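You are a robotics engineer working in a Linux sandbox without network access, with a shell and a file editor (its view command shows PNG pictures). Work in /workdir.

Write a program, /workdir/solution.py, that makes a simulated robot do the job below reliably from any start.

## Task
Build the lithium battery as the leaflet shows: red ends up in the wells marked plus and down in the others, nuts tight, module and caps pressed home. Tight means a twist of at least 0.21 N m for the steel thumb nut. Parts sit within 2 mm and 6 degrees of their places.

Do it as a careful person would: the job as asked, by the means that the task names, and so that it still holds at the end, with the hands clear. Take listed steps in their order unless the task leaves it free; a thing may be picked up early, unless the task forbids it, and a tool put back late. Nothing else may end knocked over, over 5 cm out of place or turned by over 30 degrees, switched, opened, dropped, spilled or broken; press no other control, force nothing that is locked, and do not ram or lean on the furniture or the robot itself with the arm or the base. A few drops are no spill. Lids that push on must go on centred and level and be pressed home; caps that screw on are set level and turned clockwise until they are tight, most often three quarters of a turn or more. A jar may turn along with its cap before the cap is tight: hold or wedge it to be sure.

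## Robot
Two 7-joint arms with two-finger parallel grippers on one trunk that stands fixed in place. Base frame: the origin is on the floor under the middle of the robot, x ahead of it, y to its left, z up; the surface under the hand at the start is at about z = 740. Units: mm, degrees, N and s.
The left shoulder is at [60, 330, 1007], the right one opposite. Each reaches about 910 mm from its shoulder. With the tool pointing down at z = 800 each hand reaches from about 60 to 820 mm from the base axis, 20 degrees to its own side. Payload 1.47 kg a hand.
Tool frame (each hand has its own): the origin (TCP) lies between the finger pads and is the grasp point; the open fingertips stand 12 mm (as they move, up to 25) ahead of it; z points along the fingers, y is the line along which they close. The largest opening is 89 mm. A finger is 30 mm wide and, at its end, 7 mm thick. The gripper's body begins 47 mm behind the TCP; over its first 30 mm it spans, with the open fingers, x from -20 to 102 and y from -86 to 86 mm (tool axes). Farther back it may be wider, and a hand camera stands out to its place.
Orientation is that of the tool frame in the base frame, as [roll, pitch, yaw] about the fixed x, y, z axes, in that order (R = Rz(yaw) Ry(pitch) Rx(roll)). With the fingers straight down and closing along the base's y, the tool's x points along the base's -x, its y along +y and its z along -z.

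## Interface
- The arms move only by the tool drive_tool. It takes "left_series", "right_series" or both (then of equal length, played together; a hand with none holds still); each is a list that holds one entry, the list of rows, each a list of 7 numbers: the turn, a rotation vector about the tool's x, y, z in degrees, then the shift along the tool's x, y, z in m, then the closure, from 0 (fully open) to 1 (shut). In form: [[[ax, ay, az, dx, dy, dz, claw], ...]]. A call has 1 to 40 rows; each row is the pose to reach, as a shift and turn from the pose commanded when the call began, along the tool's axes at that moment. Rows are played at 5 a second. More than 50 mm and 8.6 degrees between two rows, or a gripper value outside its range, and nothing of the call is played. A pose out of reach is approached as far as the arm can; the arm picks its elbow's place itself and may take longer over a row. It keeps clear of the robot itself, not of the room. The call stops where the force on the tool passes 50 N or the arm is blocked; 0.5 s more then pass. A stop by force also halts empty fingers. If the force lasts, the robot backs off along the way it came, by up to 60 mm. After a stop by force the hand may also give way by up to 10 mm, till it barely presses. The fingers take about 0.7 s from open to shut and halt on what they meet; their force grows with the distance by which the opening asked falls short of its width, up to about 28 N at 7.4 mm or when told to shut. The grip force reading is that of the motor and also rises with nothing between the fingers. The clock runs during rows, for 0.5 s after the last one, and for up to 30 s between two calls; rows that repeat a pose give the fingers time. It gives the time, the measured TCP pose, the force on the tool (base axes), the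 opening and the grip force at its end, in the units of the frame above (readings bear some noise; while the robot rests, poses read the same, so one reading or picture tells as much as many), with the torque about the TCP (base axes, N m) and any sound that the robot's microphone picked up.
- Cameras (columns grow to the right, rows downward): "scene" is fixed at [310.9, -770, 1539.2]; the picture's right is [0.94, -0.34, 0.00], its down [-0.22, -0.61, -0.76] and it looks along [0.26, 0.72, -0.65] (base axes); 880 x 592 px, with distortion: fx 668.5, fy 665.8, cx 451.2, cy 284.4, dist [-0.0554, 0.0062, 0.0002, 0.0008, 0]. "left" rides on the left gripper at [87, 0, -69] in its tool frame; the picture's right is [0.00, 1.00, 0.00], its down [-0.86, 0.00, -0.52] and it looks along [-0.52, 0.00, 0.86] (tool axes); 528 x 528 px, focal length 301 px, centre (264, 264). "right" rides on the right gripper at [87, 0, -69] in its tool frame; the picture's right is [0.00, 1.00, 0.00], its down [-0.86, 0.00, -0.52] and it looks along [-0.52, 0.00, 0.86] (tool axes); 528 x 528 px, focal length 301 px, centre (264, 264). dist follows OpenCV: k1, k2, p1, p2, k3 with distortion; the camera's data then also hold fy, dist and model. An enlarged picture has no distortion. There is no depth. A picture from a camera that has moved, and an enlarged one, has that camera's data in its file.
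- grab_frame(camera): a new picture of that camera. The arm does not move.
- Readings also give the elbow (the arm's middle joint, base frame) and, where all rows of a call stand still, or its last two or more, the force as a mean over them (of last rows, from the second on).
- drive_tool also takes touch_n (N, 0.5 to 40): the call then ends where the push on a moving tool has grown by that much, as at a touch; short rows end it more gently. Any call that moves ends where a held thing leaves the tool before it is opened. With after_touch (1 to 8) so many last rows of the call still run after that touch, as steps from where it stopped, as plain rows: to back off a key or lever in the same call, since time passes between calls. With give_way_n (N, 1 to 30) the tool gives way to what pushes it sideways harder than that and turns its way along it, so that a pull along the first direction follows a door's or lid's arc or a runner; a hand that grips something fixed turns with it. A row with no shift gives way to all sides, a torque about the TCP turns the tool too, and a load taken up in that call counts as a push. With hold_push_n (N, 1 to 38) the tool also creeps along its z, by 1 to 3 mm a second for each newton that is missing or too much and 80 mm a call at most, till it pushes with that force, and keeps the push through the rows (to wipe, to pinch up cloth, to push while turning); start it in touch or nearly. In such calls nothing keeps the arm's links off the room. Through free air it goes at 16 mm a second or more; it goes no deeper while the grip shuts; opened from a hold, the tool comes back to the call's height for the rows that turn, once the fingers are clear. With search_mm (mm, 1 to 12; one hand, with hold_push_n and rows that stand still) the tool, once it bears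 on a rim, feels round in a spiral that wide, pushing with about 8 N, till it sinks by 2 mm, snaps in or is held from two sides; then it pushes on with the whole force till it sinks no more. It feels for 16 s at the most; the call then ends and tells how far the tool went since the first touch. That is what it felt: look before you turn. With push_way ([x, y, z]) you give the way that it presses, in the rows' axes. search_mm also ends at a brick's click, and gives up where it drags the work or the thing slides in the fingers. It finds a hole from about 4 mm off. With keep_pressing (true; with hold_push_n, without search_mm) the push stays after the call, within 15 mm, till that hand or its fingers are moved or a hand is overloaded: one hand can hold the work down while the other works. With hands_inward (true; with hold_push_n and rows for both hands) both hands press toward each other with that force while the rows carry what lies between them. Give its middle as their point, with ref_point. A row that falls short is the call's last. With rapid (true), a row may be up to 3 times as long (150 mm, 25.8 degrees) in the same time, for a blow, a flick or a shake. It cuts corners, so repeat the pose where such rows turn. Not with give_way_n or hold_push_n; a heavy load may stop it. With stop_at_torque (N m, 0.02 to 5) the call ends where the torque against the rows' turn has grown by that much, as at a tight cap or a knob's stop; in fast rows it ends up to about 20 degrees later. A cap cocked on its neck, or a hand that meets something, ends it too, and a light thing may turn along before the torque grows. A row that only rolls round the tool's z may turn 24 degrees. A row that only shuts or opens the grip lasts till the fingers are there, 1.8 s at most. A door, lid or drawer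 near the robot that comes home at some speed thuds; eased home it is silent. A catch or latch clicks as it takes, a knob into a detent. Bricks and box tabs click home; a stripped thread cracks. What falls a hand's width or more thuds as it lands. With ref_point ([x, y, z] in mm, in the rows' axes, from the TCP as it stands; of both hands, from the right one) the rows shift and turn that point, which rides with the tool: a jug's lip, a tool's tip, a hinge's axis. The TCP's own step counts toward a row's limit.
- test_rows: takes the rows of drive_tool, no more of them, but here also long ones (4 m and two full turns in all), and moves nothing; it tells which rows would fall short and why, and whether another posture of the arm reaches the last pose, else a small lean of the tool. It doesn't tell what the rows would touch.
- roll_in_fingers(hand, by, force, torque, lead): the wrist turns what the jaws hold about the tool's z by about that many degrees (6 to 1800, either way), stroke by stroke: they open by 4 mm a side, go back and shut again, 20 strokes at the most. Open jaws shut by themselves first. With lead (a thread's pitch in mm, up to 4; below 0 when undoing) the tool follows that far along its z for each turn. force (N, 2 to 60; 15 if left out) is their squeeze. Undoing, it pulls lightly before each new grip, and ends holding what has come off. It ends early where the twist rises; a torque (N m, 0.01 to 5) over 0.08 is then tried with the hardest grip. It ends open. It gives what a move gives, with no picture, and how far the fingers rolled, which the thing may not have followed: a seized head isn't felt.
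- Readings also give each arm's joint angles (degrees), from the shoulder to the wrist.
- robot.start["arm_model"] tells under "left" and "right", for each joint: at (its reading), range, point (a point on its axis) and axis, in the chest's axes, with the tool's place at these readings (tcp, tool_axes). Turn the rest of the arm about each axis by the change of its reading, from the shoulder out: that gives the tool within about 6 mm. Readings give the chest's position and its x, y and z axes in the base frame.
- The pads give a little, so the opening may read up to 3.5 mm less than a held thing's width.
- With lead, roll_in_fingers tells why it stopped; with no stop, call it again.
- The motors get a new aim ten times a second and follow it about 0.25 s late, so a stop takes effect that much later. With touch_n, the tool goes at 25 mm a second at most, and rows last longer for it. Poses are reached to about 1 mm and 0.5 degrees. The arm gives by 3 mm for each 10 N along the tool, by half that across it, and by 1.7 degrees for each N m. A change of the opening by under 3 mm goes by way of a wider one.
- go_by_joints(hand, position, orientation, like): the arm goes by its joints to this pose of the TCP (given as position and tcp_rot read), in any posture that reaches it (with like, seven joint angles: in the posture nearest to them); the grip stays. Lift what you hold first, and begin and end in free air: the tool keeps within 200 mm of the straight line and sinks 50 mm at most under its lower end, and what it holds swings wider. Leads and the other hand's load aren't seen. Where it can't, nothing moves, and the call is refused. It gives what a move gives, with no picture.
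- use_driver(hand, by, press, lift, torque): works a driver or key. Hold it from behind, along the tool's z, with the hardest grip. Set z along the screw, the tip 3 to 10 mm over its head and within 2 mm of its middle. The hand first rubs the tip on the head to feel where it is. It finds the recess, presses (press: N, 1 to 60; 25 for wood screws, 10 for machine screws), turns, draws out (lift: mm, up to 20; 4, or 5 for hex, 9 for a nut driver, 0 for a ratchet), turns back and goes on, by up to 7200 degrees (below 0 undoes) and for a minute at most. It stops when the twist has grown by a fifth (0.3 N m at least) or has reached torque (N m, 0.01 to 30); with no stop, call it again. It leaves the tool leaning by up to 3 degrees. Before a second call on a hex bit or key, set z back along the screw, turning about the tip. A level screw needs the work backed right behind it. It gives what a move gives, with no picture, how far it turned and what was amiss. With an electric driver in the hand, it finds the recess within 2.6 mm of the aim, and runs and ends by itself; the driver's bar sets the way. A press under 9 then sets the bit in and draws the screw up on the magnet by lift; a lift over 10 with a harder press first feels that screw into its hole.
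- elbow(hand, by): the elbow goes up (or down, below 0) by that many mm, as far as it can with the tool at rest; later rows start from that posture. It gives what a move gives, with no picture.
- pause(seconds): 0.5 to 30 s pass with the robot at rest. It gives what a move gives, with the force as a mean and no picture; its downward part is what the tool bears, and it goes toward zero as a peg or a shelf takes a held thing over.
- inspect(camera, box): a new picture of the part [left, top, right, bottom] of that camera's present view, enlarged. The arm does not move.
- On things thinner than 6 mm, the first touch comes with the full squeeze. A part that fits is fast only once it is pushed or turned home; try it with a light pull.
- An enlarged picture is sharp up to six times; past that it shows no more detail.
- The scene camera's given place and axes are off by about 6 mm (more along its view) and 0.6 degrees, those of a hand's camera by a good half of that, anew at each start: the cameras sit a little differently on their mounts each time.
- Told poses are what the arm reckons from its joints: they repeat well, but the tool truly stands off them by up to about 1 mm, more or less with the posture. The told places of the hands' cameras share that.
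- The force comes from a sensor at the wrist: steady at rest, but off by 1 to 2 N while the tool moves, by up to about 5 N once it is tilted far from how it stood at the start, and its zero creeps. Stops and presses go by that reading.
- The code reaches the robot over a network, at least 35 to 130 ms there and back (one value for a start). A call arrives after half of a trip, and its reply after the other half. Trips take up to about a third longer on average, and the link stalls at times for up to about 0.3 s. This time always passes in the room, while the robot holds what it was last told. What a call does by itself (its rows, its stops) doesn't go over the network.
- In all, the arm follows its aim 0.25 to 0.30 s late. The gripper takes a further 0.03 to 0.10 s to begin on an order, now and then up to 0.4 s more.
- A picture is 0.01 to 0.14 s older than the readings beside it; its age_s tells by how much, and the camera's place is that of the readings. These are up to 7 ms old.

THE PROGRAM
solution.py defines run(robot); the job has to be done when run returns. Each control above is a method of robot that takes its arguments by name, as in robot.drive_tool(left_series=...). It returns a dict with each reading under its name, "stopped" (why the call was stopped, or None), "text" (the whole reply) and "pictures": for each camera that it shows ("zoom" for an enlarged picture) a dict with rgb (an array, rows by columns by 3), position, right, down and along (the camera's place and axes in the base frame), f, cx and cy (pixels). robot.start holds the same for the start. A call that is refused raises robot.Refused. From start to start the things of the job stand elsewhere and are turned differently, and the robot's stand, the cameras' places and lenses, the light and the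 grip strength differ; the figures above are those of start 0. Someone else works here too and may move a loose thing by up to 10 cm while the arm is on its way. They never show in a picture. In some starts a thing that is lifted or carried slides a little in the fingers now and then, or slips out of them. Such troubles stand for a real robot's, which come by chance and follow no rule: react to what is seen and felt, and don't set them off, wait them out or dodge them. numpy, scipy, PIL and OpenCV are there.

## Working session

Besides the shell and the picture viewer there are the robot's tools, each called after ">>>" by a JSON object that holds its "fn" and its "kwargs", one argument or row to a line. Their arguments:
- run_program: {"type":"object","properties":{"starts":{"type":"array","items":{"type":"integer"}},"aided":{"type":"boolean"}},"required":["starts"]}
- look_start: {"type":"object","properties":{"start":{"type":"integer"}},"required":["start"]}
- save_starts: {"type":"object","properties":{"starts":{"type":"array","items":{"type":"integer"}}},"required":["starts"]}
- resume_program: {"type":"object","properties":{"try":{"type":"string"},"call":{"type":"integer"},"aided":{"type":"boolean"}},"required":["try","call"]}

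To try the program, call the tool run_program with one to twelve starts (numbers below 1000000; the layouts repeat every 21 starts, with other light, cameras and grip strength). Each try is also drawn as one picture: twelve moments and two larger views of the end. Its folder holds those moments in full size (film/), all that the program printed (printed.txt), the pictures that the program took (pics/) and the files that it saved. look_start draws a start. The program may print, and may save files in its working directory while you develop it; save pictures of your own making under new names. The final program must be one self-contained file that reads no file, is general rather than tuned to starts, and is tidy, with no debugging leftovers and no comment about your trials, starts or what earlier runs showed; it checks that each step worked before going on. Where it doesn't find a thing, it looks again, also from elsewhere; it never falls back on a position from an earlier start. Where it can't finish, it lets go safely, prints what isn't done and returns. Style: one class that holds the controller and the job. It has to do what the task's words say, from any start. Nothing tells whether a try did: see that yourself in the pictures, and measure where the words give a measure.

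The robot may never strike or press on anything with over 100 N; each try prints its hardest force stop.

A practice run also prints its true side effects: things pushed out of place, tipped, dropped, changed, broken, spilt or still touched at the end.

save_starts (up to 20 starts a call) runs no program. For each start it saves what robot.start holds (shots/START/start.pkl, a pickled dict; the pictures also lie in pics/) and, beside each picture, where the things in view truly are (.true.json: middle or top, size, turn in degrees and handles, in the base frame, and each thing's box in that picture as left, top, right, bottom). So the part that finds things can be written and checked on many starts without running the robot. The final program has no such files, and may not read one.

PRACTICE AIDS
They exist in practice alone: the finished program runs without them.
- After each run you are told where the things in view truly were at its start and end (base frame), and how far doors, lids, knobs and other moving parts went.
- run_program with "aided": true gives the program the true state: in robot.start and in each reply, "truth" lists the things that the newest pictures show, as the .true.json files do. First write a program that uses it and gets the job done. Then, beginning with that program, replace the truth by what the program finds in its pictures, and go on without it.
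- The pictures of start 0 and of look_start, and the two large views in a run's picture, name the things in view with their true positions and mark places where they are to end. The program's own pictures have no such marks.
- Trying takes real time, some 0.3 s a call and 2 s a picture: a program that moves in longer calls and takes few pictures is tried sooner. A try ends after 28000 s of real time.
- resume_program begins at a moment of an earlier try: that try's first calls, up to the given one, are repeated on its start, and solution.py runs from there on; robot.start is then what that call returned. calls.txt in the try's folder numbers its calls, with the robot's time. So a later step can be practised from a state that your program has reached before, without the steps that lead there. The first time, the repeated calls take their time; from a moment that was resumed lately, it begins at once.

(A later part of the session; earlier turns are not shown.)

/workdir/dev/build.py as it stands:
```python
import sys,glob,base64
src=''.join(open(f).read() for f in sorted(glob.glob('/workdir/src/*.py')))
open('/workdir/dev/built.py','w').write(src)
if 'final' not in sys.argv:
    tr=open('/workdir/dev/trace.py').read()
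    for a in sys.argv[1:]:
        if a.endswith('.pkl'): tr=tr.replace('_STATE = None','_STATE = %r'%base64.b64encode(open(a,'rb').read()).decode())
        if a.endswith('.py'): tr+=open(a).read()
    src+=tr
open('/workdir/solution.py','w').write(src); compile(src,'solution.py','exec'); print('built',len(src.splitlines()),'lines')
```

```bash
cd /workdir && wc -l src/*.py && python3 dev/build.py && wc -l solution.py && ls runs | tail -5
```

```text
  307 src/a_head.py
  161 src/a_more.py
  116 src/b_core.py
  165 src/c_sight.py
   86 src/d_find.py
  141 src/e_look.py
  121 src/f_plan.py
  357 src/g_job.py
 1454 total
built 1535 lines
1535 solution.py
016_start16
017_start16
018_start16
019_start16
020_start16
```

```bash
cd /workdir && cat src/a_head.py src/a_more.py
```

```text
"""Builds the lithium battery of the leaflet with a two-armed robot.

Every part is a small model of boxes and rods.  The hand cameras find the parts
by their outlines; a planner picks the hand, the grip and, where a part lies the
wrong way or too far off, a place to set it down and take it anew.  Each step is
checked by touch, sound or sight before the next one begins.

Lengths are in mm, angles in degrees, poses are 4 x 4 matrices.
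"""
from types import SimpleNamespace as Record

import cv2
import numpy as np
from scipy.spatial.transform import Rotation

X, Y, Z = np.eye(3)
TABLE, TRAY_TOP, CRUISE, WIDEST = 740.0, 751.0, 885.0, 88.9
HANDS = ("left", "right")
OTHER = dict(zip(HANDS, HANDS[::-1]))
# How far a pose may be off, as shifts and turns: of a thing that rests on the floor, and of any other.
RESTING, LOOSE = (9, 9, 0.1, 0.1, 0.1, 12), (9, 9, 6, 12, 12, 12)
# The same in the tool's axes: of a part as it was gripped, and of one that has slid between the pads.
GRIPPED, SLID = (2, 0.5, 0.3, 0.5, 2, 0.5), (9, 0.5, 9, 1, 15, 1)
GIVE = np.array([0.15, 0.15, 0.3])  # of the arm, in mm per N along the tool's axes
NUDGES = 1.2 * np.array([0 * X, 0 * X, X, -X, Y, -Y])


def frame(turn=(0, 0, 0), shift=(0, 0, 0)):
    """Poses from rotation vectors and shifts."""
    turn, shift = np.broadcast_arrays(np.asarray(turn, float), np.asarray(shift, float))
    pose = np.zeros(turn.shape[:-1] + (4, 4))
    matrices = Rotation.from_rotvec(np.radians(turn.reshape(-1, 3))).as_matrix()
    pose[..., :3, :3] = matrices.reshape(turn.shape + (3,))
    pose[..., :3, 3] = shift
    pose[..., 3, 3] = 1
    return pose


def turned(axis, angles):
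    return frame(np.multiply.outer(angles, axis))


def shifted(shift):
    return frame(shift=shift)


def raised(pose, height):
    return shifted(height * Z) @ pose


def inverse(pose):
    result = np.array(pose)
    result[..., :3, :3] = np.swapaxes(pose[..., :3, :3], -1, -2)
    result[..., :3, 3] = -(result[..., :3, :3] @ pose[..., :3, 3:])[..., 0]
    return result


def spun(pose, vectors):
    return vectors @ np.swapaxes(pose[..., :3, :3], -1, -2)


def placed(pose, points):
    offset = pose[..., :3, 3]
    return spun(pose, points) + (offset if pose.ndim == 2 else offset[..., None, :])


def turn_of(pose):
    return np.degrees(Rotation.from_matrix(pose[..., :3, :3]).as_rotvec())


def length(vectors):
    return np.linalg.norm(vectors, axis=-1)


def angle_between(a, b):
    return np.degrees(np.arccos(np.clip((a * b).sum(-1), -1, 1)))


def lattice(*ranges):
    return np.stack(np.meshgrid(*ranges, indexing="ij"), -1).reshape(-1, len(ranges))


def about(pose, turn, point):
    """The pose after a turn (base axes) about a point."""
    return frame(turn, point) @ shifted(-np.asarray(point)) @ pose


def tool_at(position, heading=0.0, tilt=0.0):
    """Fingers down with the camera toward the heading; a tilt swings the fingertips that way."""
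    return shifted(position) @ turned(Z, heading) @ turned(Y, -tilt) @ turned(X, 180)


def levelled(pose, height):
    return frame(np.degrees(np.arctan2(pose[1, 0], pose[0, 0])) * Z, (*pose[:2, 3], height))


def camera_of(picture):
    return np.vstack([np.column_stack([picture[key] for key in ("right", "down", "along", "position")]), (0, 0, 0, 1)])


# ---------------------------------------------------------------- shapes
# A colour is the direction, in log RGB, in which a face differs from what lies beside it.
RED, BLUE, GREEN = np.array([[1.4, -1.4, 0], [-1.6, 0, 1.6], [-2, 2, 0]])
YELLOW, LIGHT = np.array([[-1.5, 3, -1.5], [0.8, 0.8, 0.8]])
DARK, UNWOODEN, ANY = -LIGHT, 1.6 * BLUE, np.zeros(3)


def edge(points, normal, hidden, outward, colour, radius=0.0):
    """Edge samples of a face.  They show while its normal faces the camera and `hidden` does not."""
    tangent = np.cross(normal, outward) if np.any(normal) else outward
    columns = np.broadcast_arrays(points, tangent, normal, hidden, colour)
    return np.hstack([*columns, np.full((len(points), 1), radius)])


def spread(extent):
    count = int(np.clip(0.75 * extent ** 0.7, 1, 26))
    return ((np.arange(count) + 0.5) / count - 0.5) * extent


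def block(x, y, z0, z1, size_x, size_y, sides=None, top=None, rounding=0.0):
    """A box, or a flat mark where z0 == z1; `sides` colours its outline, `top` its upper face."""
    centre, half = np.array([x, y, (z0 + z1) / 2]), np.array([size_x, size_y, z1 - z0]) / 2
    core, samples = half - rounding, []
    for i, j, s, t in lattice(range(3), range(3), (1, -1), (1, -1)):
        marked = top is not None and (i, s) == (2, 1)
        if i != j and (marked or sides is not None):
            normal, outward, k = s * np.eye(3)[i], t * np.eye(3)[j], 3 - i - j
            points = centre + core * (normal + outward) + np.outer(spread(2 * core[k]), np.eye(3)[k])
            samples.append(edge(points, normal, outward * (not marked), outward, top if marked else sides, rounding))
    return [[*centre, *half, 0]] * bool(z1 > z0), samples


def rod(x, y, z0, z1, diameter, sides=None, top=None, bottom=None, rounding=(0.0, 0.0)):
    """An upright cylinder, or a round mark where z0 == z1; `rounding` is for its lower and upper rim."""
    centre, radius = np.array([x, y, (z0 + z1) / 2]), diameter / 2
    angles = np.linspace(0, 2 * np.pi, int(np.clip(diameter, 10, 24)), endpoint=False)
    radial, samples = np.c_[np.cos(angles), np.sin(angles), 0 * angles], []
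    for normal, face, fillet in ((-Z, bottom, rounding[0]), (Z, top, rounding[1])):
        points = centre + radial * (radius - fillet) + normal * ((z1 - z0) / 2 - fillet)
        if face is not None:
            samples.append(edge(points, normal, 0 * Z, radial, face, fillet))
        elif sides is not None:
            samples.append(edge(points, normal, radial, radial, sides, fillet))
        if sides is not None:
            samples.append(edge(points, radial, normal, normal, sides, fillet))
            axis = centre + np.outer(spread(z1 - z0 - 2 * max(rounding)), Z)
            samples.append(edge(axis, 0 * Z, 0 * Z, normal, sides, radius))
    return [[*centre, radius, radius, (z1 - z0) / 2, 1]] * bool(z1 > z0), samples


def skin(solids, spacing):
    """Points on the surfaces of solids."""
    clouds = []
    for *centre, a, b, c, is_rod in solids:
        half = np.array([a, b, c])
        points = lattice(*[np.linspace(-1, 1, int(np.ceil(2 * h / spacing)) + 1) for h in half])
        points = points[abs(points).max(1) == 1]
        if is_rod:
            points[:, :2] *= (abs(points[:, :2]).max(1) / (length(points[:, :2]) + 1e-9))[:, None]
        clouds.append(centre + points * half)
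    return np.vstack(clouds)


def shape(pieces, rests=None, step=5.0, cue=None, rotary=False):
    """A model.  It is looked for in its `rests` (turns), every `step` mm where its middle shows the `cue`."""
    solids = np.array([solid for piece in pieces for solid in piece[0]], float)
    samples = np.vstack([rows for piece in pieces for rows in piece[1]])
    hull = skin(solids, max(4, solids[:, 3:6].max() / 12))
    return Record(solids=solids, samples=samples, hull=hull, size=length(hull).max(),
                  corners=[skin([solid], 12 if solid[6] else 999) for solid in solids],
                  rests=rests, step=step, cue=cue, rotary=rotary)


def rolled(rolls, count, widest=180):
    """Turns by each roll about y and then by `count` yaws."""
    yaws = np.linspace(-widest, widest, count, endpoint=False)
    return (turned(Z, yaws)[:, None] @ turned(Y, np.array(rolls, float))).reshape(-1, 4, 4)


ENDWISE = turned(Y, np.array([0.0, 180.0]))
# Wells in the leaflet's order, back row first: x, y and whether the red end is up.
WELLS = [(33 - 66 * row, 100 - 40 * i, (i + row) % 2 == 0) for row in range(2) for i in range(6)]
WELL_FLOOR, LID_SEAT, STUD_Y, STUD_TOP = 9.0, 71.0, 137.0, 95.0
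CONNECTOR_TOP, TERMINALS = 27.5, {"black cap": (-33, 98), "red cap": (-33, -98)}


def well_signs(x, y, plus):
    z = WELL_FLOOR + 0.6
    if plus:
        return [rod(x, y, z, z, 26, top=RED), block(x, y, z, z, 4, 16, top=LIGHT), block(x, y, z, z, 16, 4, top=LIGHT)]
    return [rod(x, y, z, z, 26, top=LIGHT), block(x, y, z, z, 4, 16, top=DARK)]


def cap(colour):
    return shape([rod(0, 0, -10, 9.6, 19.7, colour, rounding=(1.3, 3)), rod(0, 0, -10, -10, 10.5, bottom=DARK)],
                 np.r_[ENDWISE, rolled([90], 12)], 4, colour, rotary=True)


SHAPES = {
    "tray": shape([block(0, 0, 0, 11, 340, 720), block(0, 0, 11, 11, 320, 700, top=UNWOODEN)]
                  + [rod(x, y, 11, 17, 42.3, top=-UNWOODEN) for x, y in lattice((-95, -29, 37, 103), (201, 263, 325))]
                  + [block(x, -296, 11, 23, 6, 80, top=-UNWOODEN) for x in (88, 110)]
                  + [block(x, -200, 11, 33, 24, 24) for x in (-60, 80)],
                  rolled([0], 12, 24), 12),
    "leaflet": shape([([], block(0, 0, 0, 320, 4, 410, UNWOODEN)[1])]
                     + [block(0, 0, z, z + 20, 4, 410) for z in range(0, 320, 20)], rolled([30], 10, 25), 16),
    "holder": shape([block(0, 0, 0, 6, 116, 310, DARK), block(-36, -136, 6, 6, 36, 30, top=RED),
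                     block(0, 0, 6, WELL_FLOOR, 106, 240)]
                    + [block(x, 0, 6, 27.5, 3.5, 240) for x in (-51.25, -14.75, 14.75, 51.25)]
                    + [block(x, y, 6, 27.5, 40, 7) for x, y in lattice((33, -33), np.linspace(-120, 120, 7))]
                    + [block(0, y, 6, 40, 12, 16) for y in (98, -98)]
                    + [rod(0, y, 6, STUD_TOP, 8) for y in (STUD_Y, -STUD_Y)]
                    + [sign for well in WELLS for sign in well_signs(*well)],
                    rolled([0], 20, 50), 7),
    "lid": shape([block(0, 0, 8, 13, 106, 310, DARK), block(0, 0, 13, CONNECTOR_TOP, 24, 60, top=LIGHT),
                  block(0, 11, CONNECTOR_TOP, CONNECTOR_TOP, 4.2, 18.2, top=DARK),
                  block(0, -14, CONNECTOR_TOP, CONNECTOR_TOP, 4.2, 10.2, top=DARK),
                  rod(-33, -98, 13, 14.5, 28, top=RED), rod(-33, 98, 13, 14.5, 28, top=ANY)]
                 + [block(x, 0, 0, 8, 2, 310) for x in (52, -52)]
                 + [block(x, y, 14, 14, 16, 56, top=LIGHT) for x, y in ((33, 80), (33, 0), (33, -80), (-33, 40), (-33, -40))]
                 + [rod(0, y, 13, 13, 9.6, top=DARK) for y in (STUD_Y, -STUD_Y)]
                 + [rod(x, y, 14.5, 30, 9, ANY, rounding=(0, 1.2)) for x, y in TERMINALS.values()],
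                 rolled([0], 60), 8, LIGHT),
    "divider": shape([block(0, 0, -33, 33, 2, 200, YELLOW)], rolled([0], 60, 90), 5),
    "cell": shape([rod(0, 0, -35, 26.5, 32.2, BLUE, rounding=(1.1, 0)), rod(0, 0, 26.5, 34.8, 32.5, RED, rounding=(0, 0.9)),
                   rod(0, 0, 35.3, 35.3, 12.8, top=-RED), rod(0, 0, -35.3, -35.3, 27.5, bottom=ANY)],
                  np.r_[ENDWISE, rolled([90], 20)], 6, BLUE, rotary=True),
    "module": shape([block(0, 0, -8, 8, 29.6, 67.6, GREEN, rounding=1.2), block(0, -22, 8, 8, 22.2, 16.2, top=-GREEN),
                     block(0, 11, -18, -8, 3.8, 18, DARK), block(0, -14, -18, -8, 3.8, 10, DARK)],
                    np.concatenate([rolled([0, 36, -36, 90, -90, 180], 24)]
                                   + [rolled([0], 24) @ turned(X, pitch) for pitch in (25, -25)]), 5, GREEN),
    "red cap": cap(RED),
    "black cap": cap(DARK),
    "nut": shape([rod(0, 0, -1, 11, 27.2, ANY, top=ANY), rod(0, 0, -11, -1, 16, ANY, bottom=ANY),
                  rod(0, 0, 11, 11, 8.6, top=DARK), rod(0, 0, -11, -11, 8.6, bottom=DARK)],
                 np.r_[ENDWISE, rolled([90, 65], 12)], 4, ANY, rotary=True),
    "stud": shape([rod(0, 0, -10, 0, 8, LIGHT, rounding=(0, 1.4))], rotary=True),
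}
COUNTS = {"tray": 1, "leaflet": 1, "holder": 1, "lid": 1, "divider": 1, "cell": 12,
          "module": 1, "red cap": 1, "black cap": 1, "nut": 2}


def fingertip(gap):
    """How far the fingertips stand ahead of the TCP."""
    return np.sqrt(55 ** 2 - (gap / 2 - 9) ** 2) - 30.04


def finger_solids(gap):
    tip, inner = fingertip(gap), gap / 2
    return np.array([block(0, side * (inner + y), tip - z0, tip - z1, width, thick)[0][0] for side in (1, -1)
                     for y, z0, z1, width, thick in ((3.5, 38, 0, 30, 7), (10, 38, 10, 16, 6))])


def hand_solids(gap):
    """The gripper without its fingers: links, body, camera and wrist."""
    tip, inner = fingertip(gap), gap / 2
    links = [block(0, side * (inner + y), tip - z0, tip - z1, 24, thick) for side in (1, -1)
             for y, z0, z1, thick in ((14, 50, 26, 22), (18, 62, 38, 36), (22, 80, 50, 52))]
    body = [block(7, 0, -80, -47, 56, 104), block(-43, 0, -115, -80, 26, 34), block(96, 0, -98, -64, 36, 26),
            block(-1, 0, -155, -80, 74, 104), block(60, 0, -128, -88, 50, 16), rod(0, 0, -290, -155, 90)]
    return np.array([piece[0][0] for piece in links + body])


def entry(solids, origin, direction, shrink=0.0):
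    """For each solid and ray, after how many direction lengths the ray enters it (inf if it misses)."""
    solids = solids[:, None]
    origin, half = origin - solids[..., :3], np.maximum(solids[..., 3:6] - shrink, 0.1)
    direction = np.where(abs(direction) < 1e-9, 1e-9, direction)
    near, far = (-half * np.sign(direction) - origin) / direction, (half * np.sign(direction) - origin) / direction
    near, far = near.max(-1), far.min(-1)
    a = (direction[..., :2] ** 2).sum(-1)
    middle = -(origin[..., :2] * direction[..., :2]).sum(-1) / a
    spare = half[..., 0] ** 2 - ((origin[..., :2] + middle[..., None] * direction[..., :2]) ** 2).sum(-1)
    chord = np.where(solids[..., 6] > 0, np.sign(spare) * np.sqrt(abs(spare) / a), np.inf)
    near, far = np.maximum(near, middle - chord), np.minimum(far, middle + chord)
    return np.where((near < far) & (far > 0), near, np.inf)


# ---------------------------------------------------------------- heights
GRID_ORIGIN, GRID_SIZE = np.array([-100, -900]), np.array([1300, 1800])


def relief_of(things):
    """The heights of things on a 1 mm grid over the workplace, kept by the margin they are widened by."""
    tops = [placed(thing.pose, corners) for thing in things for corners in thing.shape.corners]
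    heights = np.full(GRID_SIZE, TABLE, np.float32)
    for points in sorted(tops, key=lambda points: points[:, 2].max()):
        polygon = cv2.convexHull(((points[:, :2] - GRID_ORIGIN)[:, ::-1] * 8).astype(np.int32))
        cv2.fillConvexPoly(heights, polygon, points[:, 2].max(), shift=3)
    return {0: heights}


def under(relief, points, margin=0):
    """The greatest height within `margin` of each point."""
    if margin not in relief:
        form = cv2.MORPH_ELLIPSE if margin < 10 else cv2.MORPH_RECT
        relief[margin] = cv2.dilate(relief[0], cv2.getStructuringElement(form, (2 * margin + 1,) * 2))
    cells = np.clip((points[..., :2] - GRID_ORIGIN + 0.5).astype(int), 0, GRID_SIZE - 1)
    return relief[margin][cells[..., 0], cells[..., 1]]


def clearance(relief, poses, points, margin):
    """For each pose, how far the points that ride with it are above everything."""
    batches = (placed(batch, points) for batch in np.array_split(poses, len(poses) // 500 + 1))
    return np.concatenate([(cloud[..., 2] - under(relief, cloud, margin)).min(-1) for cloud in batches])


# ---------------------------------------------------------------- grips
def hand_points(*gaps):
    """Points on the hand at each of these openings."""
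    return Record(tips=skin(finger_solids(gaps[0])[::2], 99), fingers=skin(np.vstack([*map(finger_solids, gaps)]), 7),
                  front=skin(np.r_[hand_solids(gaps[0])[:6], hand_solids(gaps[-1])[:9]], 14),
                  back=skin(hand_solids(0)[9:], 24))


def pinch(kind, closings, width, face, enough, depths, sides=(0,), turns=np.arange(0, 360, 7.5), spare=10.0, cost=0.0):
    """The tool poses, in a part's axes, that pinch it along the y axes of the `closings`, and what each costs.

    `face` is the extent in x and z of what the pads can press on, `enough` the share of it that holds well.
    """
    contacts = lattice(*[np.linspace(-0.5, 0.5, min(int(size) + 1, 41)) * size for size in (face[0], 0, face[1])])
    body, tip, grips, costs = skin(SHAPES[kind].solids, 5), fingertip(width), [], []
    depth, side = lattice(depths, sides).T[..., None]
    for closing in closings:
        for turn in turned(Y, np.array(turns, float)):
            x, _, z = spun(inverse(turn), contacts).T
            end = z.min() + depth
            middle = (x * (z < end)).sum(1, keepdims=True) / (z < end).sum(1, keepdims=True) + side
            hold = ((abs(x - middle) < 14) & (z < end - 0.5) & (z > end - 38)).mean(1) / enough
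            tools = closing @ turn @ shifted(np.c_[middle, 0 * end, end - tip])
            u, v, w = np.moveaxis(placed(inverse(tools), body), -1, 0)
            on_palm = w < np.where(abs(u) < 45, tip - 50, -55)
            on_finger = (abs(v) > width / 2 + 0.6) & (abs(u) < 17) & (w < tip + 1.5)
            good = (hold > 0.25) & ~(on_palm | on_finger).any(1)
            grips.append(tools[good])
            costs.append((cost + 10 * (1 - np.minimum(hold, 1)) ** 2 + (side[:, 0] / 14) ** 2 - 0.2 * np.minimum(hold, 1.3))[good])
    return Record(width=width, opening=width + spare, grips=np.concatenate(grips), costs=np.concatenate(costs),
                  points=hand_points(width, width + spare))


def both_ways(turn=(0, 0, 0), shift=(0, 0, 0)):
    return frame(turn, shift) @ turned(Z, np.array([0.0, 180.0]))


def small_pinches(kind, middle, width, height, enough):
    """Plain pinches of a small round part, and finely spaced ones by a corner of the pads that can turn it over."""
    alike = kind, [shifted(middle * Z)], width, (0, height), enough
    return [pinch(*alike, (6, 9, 12, 15, 19), (-7, 0, 7)),
            pinch(*alike, np.arange(4, 17, 1.5), np.arange(-13, 14, 2), lattice((30, 60), (0, 90, 180, 270)).sum(1))]


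PINCHES = {
    "cell": [pinch("cell", [frame()], 32, (0, 68), 0.32, (14, 19, 25, 33, 42), (-10, 0, 10)),
             pinch("cell", both_ways(90 * X), 70, (20, 20), 0.8, (16, 19), turns=[0], spare=12, cost=1)],
    "divider": [pinch("divider", both_ways(90 * Z), 2, (30, 66), 0.2, (11, 14, 17, 20), spare=8)],
    "lid": [pinch("lid", both_ways(shift=20.25 * Z), 60, (24, 14.5), 0.8, (10, 12.5)),
            pinch("lid", both_ways(90 * Z, 20.25 * Z), 24, (30, 14.5), 0.8, (10, 12.5), cost=3)],
    "module": [pinch("module", both_ways(90 * Z), 29.6, (40, 16), 0.55, (10, 14, 18, 24), (-8, 0, 8)),
               pinch("module", both_ways(), 67.6, (29.6, 16), 0.75, (10, 14, 18, 24), (-8, 0, 8))],
    "nut": small_pinches("nut", 5, 27.2, 12, 0.9),
    **{kind: small_pinches(kind, 0, 19.7, 18, 0.7) for kind in TERMINALS},
}
# The turns that leave a part as it was, and those in which it can be set down on the way.
TWINS = {kind: turned(Z, np.arange(0.0, 360, 15 if SHAPES[kind].rotary else 180 if kind == "divider" else 360))
         for kind in PINCHES}
PARK_TURNS = {**{kind: np.r_[ENDWISE, rolled([90], 8)] for kind in PINCHES}, "divider": np.zeros((0, 4, 4)),
              "lid": rolled([0], 8), "module": rolled([36, -36, 90, -90, 180], 8)}
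# How far the hand may lean, and how far the part may be off the hand's axis, when a part goes into its place.
LEAN_LIMITS = {"cell": (31, 99), "divider": (23, 99), "lid": (16, 99), "module": (23, 7), "nut": (3, 1),
               "red cap": (23, 9), "black cap": (23, 9)}


REGRIP_COST = 4.0
# The thumb nuts: their thread, a stroke of the wrist, the fingers' opening, and the twist aimed at in N m.
PITCH, THREAD_LENGTH, STROKE, NUT_OPENING, TIGHT = 1.25, 7.7, 238.0, 37.0, 0.3


# Where each part goes, in the holder's axes and in the leaflet's order.
SEATS = ([("cell", shifted([x, y, WELL_FLOOR + 35]) @ ENDWISE[int(not red_up)]) for x, y, red_up in WELLS]
         + [("divider", shifted(42 * Z)), ("lid", shifted(LID_SEAT * Z))]
         + [("nut", shifted([0, y, LID_SEAT + 24])) for y in (STUD_Y, -STUD_Y)]
         + [("module", shifted((LID_SEAT + CONNECTOR_TOP + 8) * Z))]
         + [(kind, shifted([x, y, LID_SEAT + 24.5])) for kind, (x, y) in TERMINALS.items()])


def joined(base, part, pose):
    """The model of a base with an upright or upturned part fixed on it, with the edges that show from above."""
    solids, samples = part.solids.copy(), part.samples.copy()
    solids[:, :3], samples[:, :3] = placed(pose, solids[:, :3]), placed(pose, samples[:, :3])
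    samples[:, 3:12] = spun(pose, samples[:, 3:12].reshape(-1, 3)).reshape(-1, 9)
    showing = np.isinf(entry(solids, base.samples[:, :3], Z, -0.5)).all(0)
    return shape([(base.solids, [base.samples[showing]]), (solids, [samples[samples[:, 8] > 0.5]])], base.rests, base.step)


# ---------------------------------------------------------------- arms
# Balls that cover the hand, and the radii of all the points that `bones` gives.
HAND_BALLS = np.array([(0, 0, -230, 60), (0, 0, -130, 60), (0, 0, -10, 45), (95, 0, -80, 30), (0, 65, -60, 30), (0, -65, -60, 30)])
GIRTHS = np.r_[[60] * 7, HAND_BALLS[:, 3]]


def link_moves(arm, joints):
    """How each link has moved from where the arm's model has it."""
    moves = frame((joints - arm.at)[..., None] * arm.axes, arm.points) @ shifted(-arm.points)
    for i in range(1, 7):
        moves[..., i, :, :] = moves[..., i - 1, :, :] @ moves[..., i, :, :]
    return moves


def tool_of(arm, joints):
    return link_moves(arm, joints)[..., 6, :, :] @ arm.tool


def bones(arm, joints):
    """Points along the forearm, the last of them the wrist, and then in the hand."""
    moves, elbow, wrist = link_moves(arm, joints), arm.points[3], arm.points[5]
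    forearm = np.r_[elbow + np.outer((110, -110), arm.axes[3]), np.linspace(elbow, wrist, 5)]
    return np.concatenate([placed(moves[:, 3], forearm), placed(moves[:, 6] @ arm.tool, HAND_BALLS[:, :3])], 1)


def arm_of(model, chest):
    """An arm's chain, with the measures that it has when all joints read zero."""
    tool = shifted(model["tcp"])
    tool[:3, :3] = Rotation.from_matrix(np.transpose(model["tool_axes"])).as_matrix()
    axes = spun(chest, np.array(model["axis"]))
    arm = Record(at=np.array(model["at"]), points=placed(chest, np.array(model["point"])),
                 axes=axes / length(axes)[:, None], tool=chest @ tool, mirror=np.sign(axes[0, 2]))
    moves = link_moves(arm, np.zeros(7))
    elbow, wrist = (placed(moves[i], arm.points[i]) for i in (3, 5))
    arm.upper, arm.fore = elbow - arm.points[1], wrist - elbow
    arm.wrist = placed(inverse(moves[6] @ arm.tool), wrist)
    arm.rest = postures(arm, tool_at(arm.points[1] * (0, 1.1, 0) + (340, 0, 1170)))
    forearm = bones(arm, arm.rest[None])[0]
    arm.resting = np.r_[forearm, np.linspace(arm.points[1] - 250 * Z, arm.points[1], 4), [(arm.points[1] + forearm[2]) / 2]]
    return arm


def postures(arm, tools):
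    """Joint angles for tool poses, with the third joint at zero so that the elbow stands up; nan if out of reach."""
    x, y, z, position = np.moveaxis(tools[..., :3, :], -1, 0)
    upper, fore = length(arm.upper), length(arm.fore)
    hub = position + arm.wrist[2] * z - arm.points[1]
    pointing, outward = hub * (1, 1, 0), 0 * hub
    for _ in range(8):
        last, outward = outward, pointing - (pointing * z).sum(-1, keepdims=True) * z
        outward /= length(outward)[..., None] + 1e-9
        wrist = hub + arm.wrist[0] * outward
        span, bearing = length(wrist), np.arctan2(wrist[..., 1], wrist[..., 0])
        slope = np.arccos(wrist[..., 2] / span)
        shoulder = slope - np.arccos(np.clip((upper ** 2 + span ** 2 - fore ** 2) / (2 * upper * span), -1, 1))
        forearm = slope + np.arccos(np.clip((fore ** 2 + span ** 2 - upper ** 2) / (2 * fore * span), -1, 1))
        shoulder, forearm = shoulder - np.arctan2(*arm.upper[::2]), forearm - np.arctan2(*arm.fore[::2])
        pointing = np.stack([np.sin(forearm) * np.cos(bearing), np.sin(forearm) * np.sin(bearing), np.cos(forearm)], -1)
    level, hinge = np.stack([-np.sin(bearing), np.cos(bearing), 0 * bearing], -1), np.cross(outward, z)
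    twist = np.arctan2((np.cross(level, hinge) * pointing).sum(-1), (level * hinge).sum(-1))
    bend, roll = np.arccos((pointing * z).sum(-1)), np.arctan2(-(outward * y).sum(-1), (outward * x).sum(-1))
    joints = np.degrees(np.stack([arm.mirror * bearing, shoulder, 0 * span, forearm - shoulder,
                                  arm.mirror * twist, bend, arm.mirror * roll], -1))
    within = (joints > (-100, -70, -1, 36, -115, 12, -135)) & (joints < (100, 100, 1, 174, 115, 135, 135))
    return np.where((within.all(-1) & (angle_between(last, outward) < 1))[..., None], joints, np.nan)


class Trouble(Exception):
    """A step did not go as planned."""


class BatteryBuilder:
    """The controller of both arms and the job that it does."""
```

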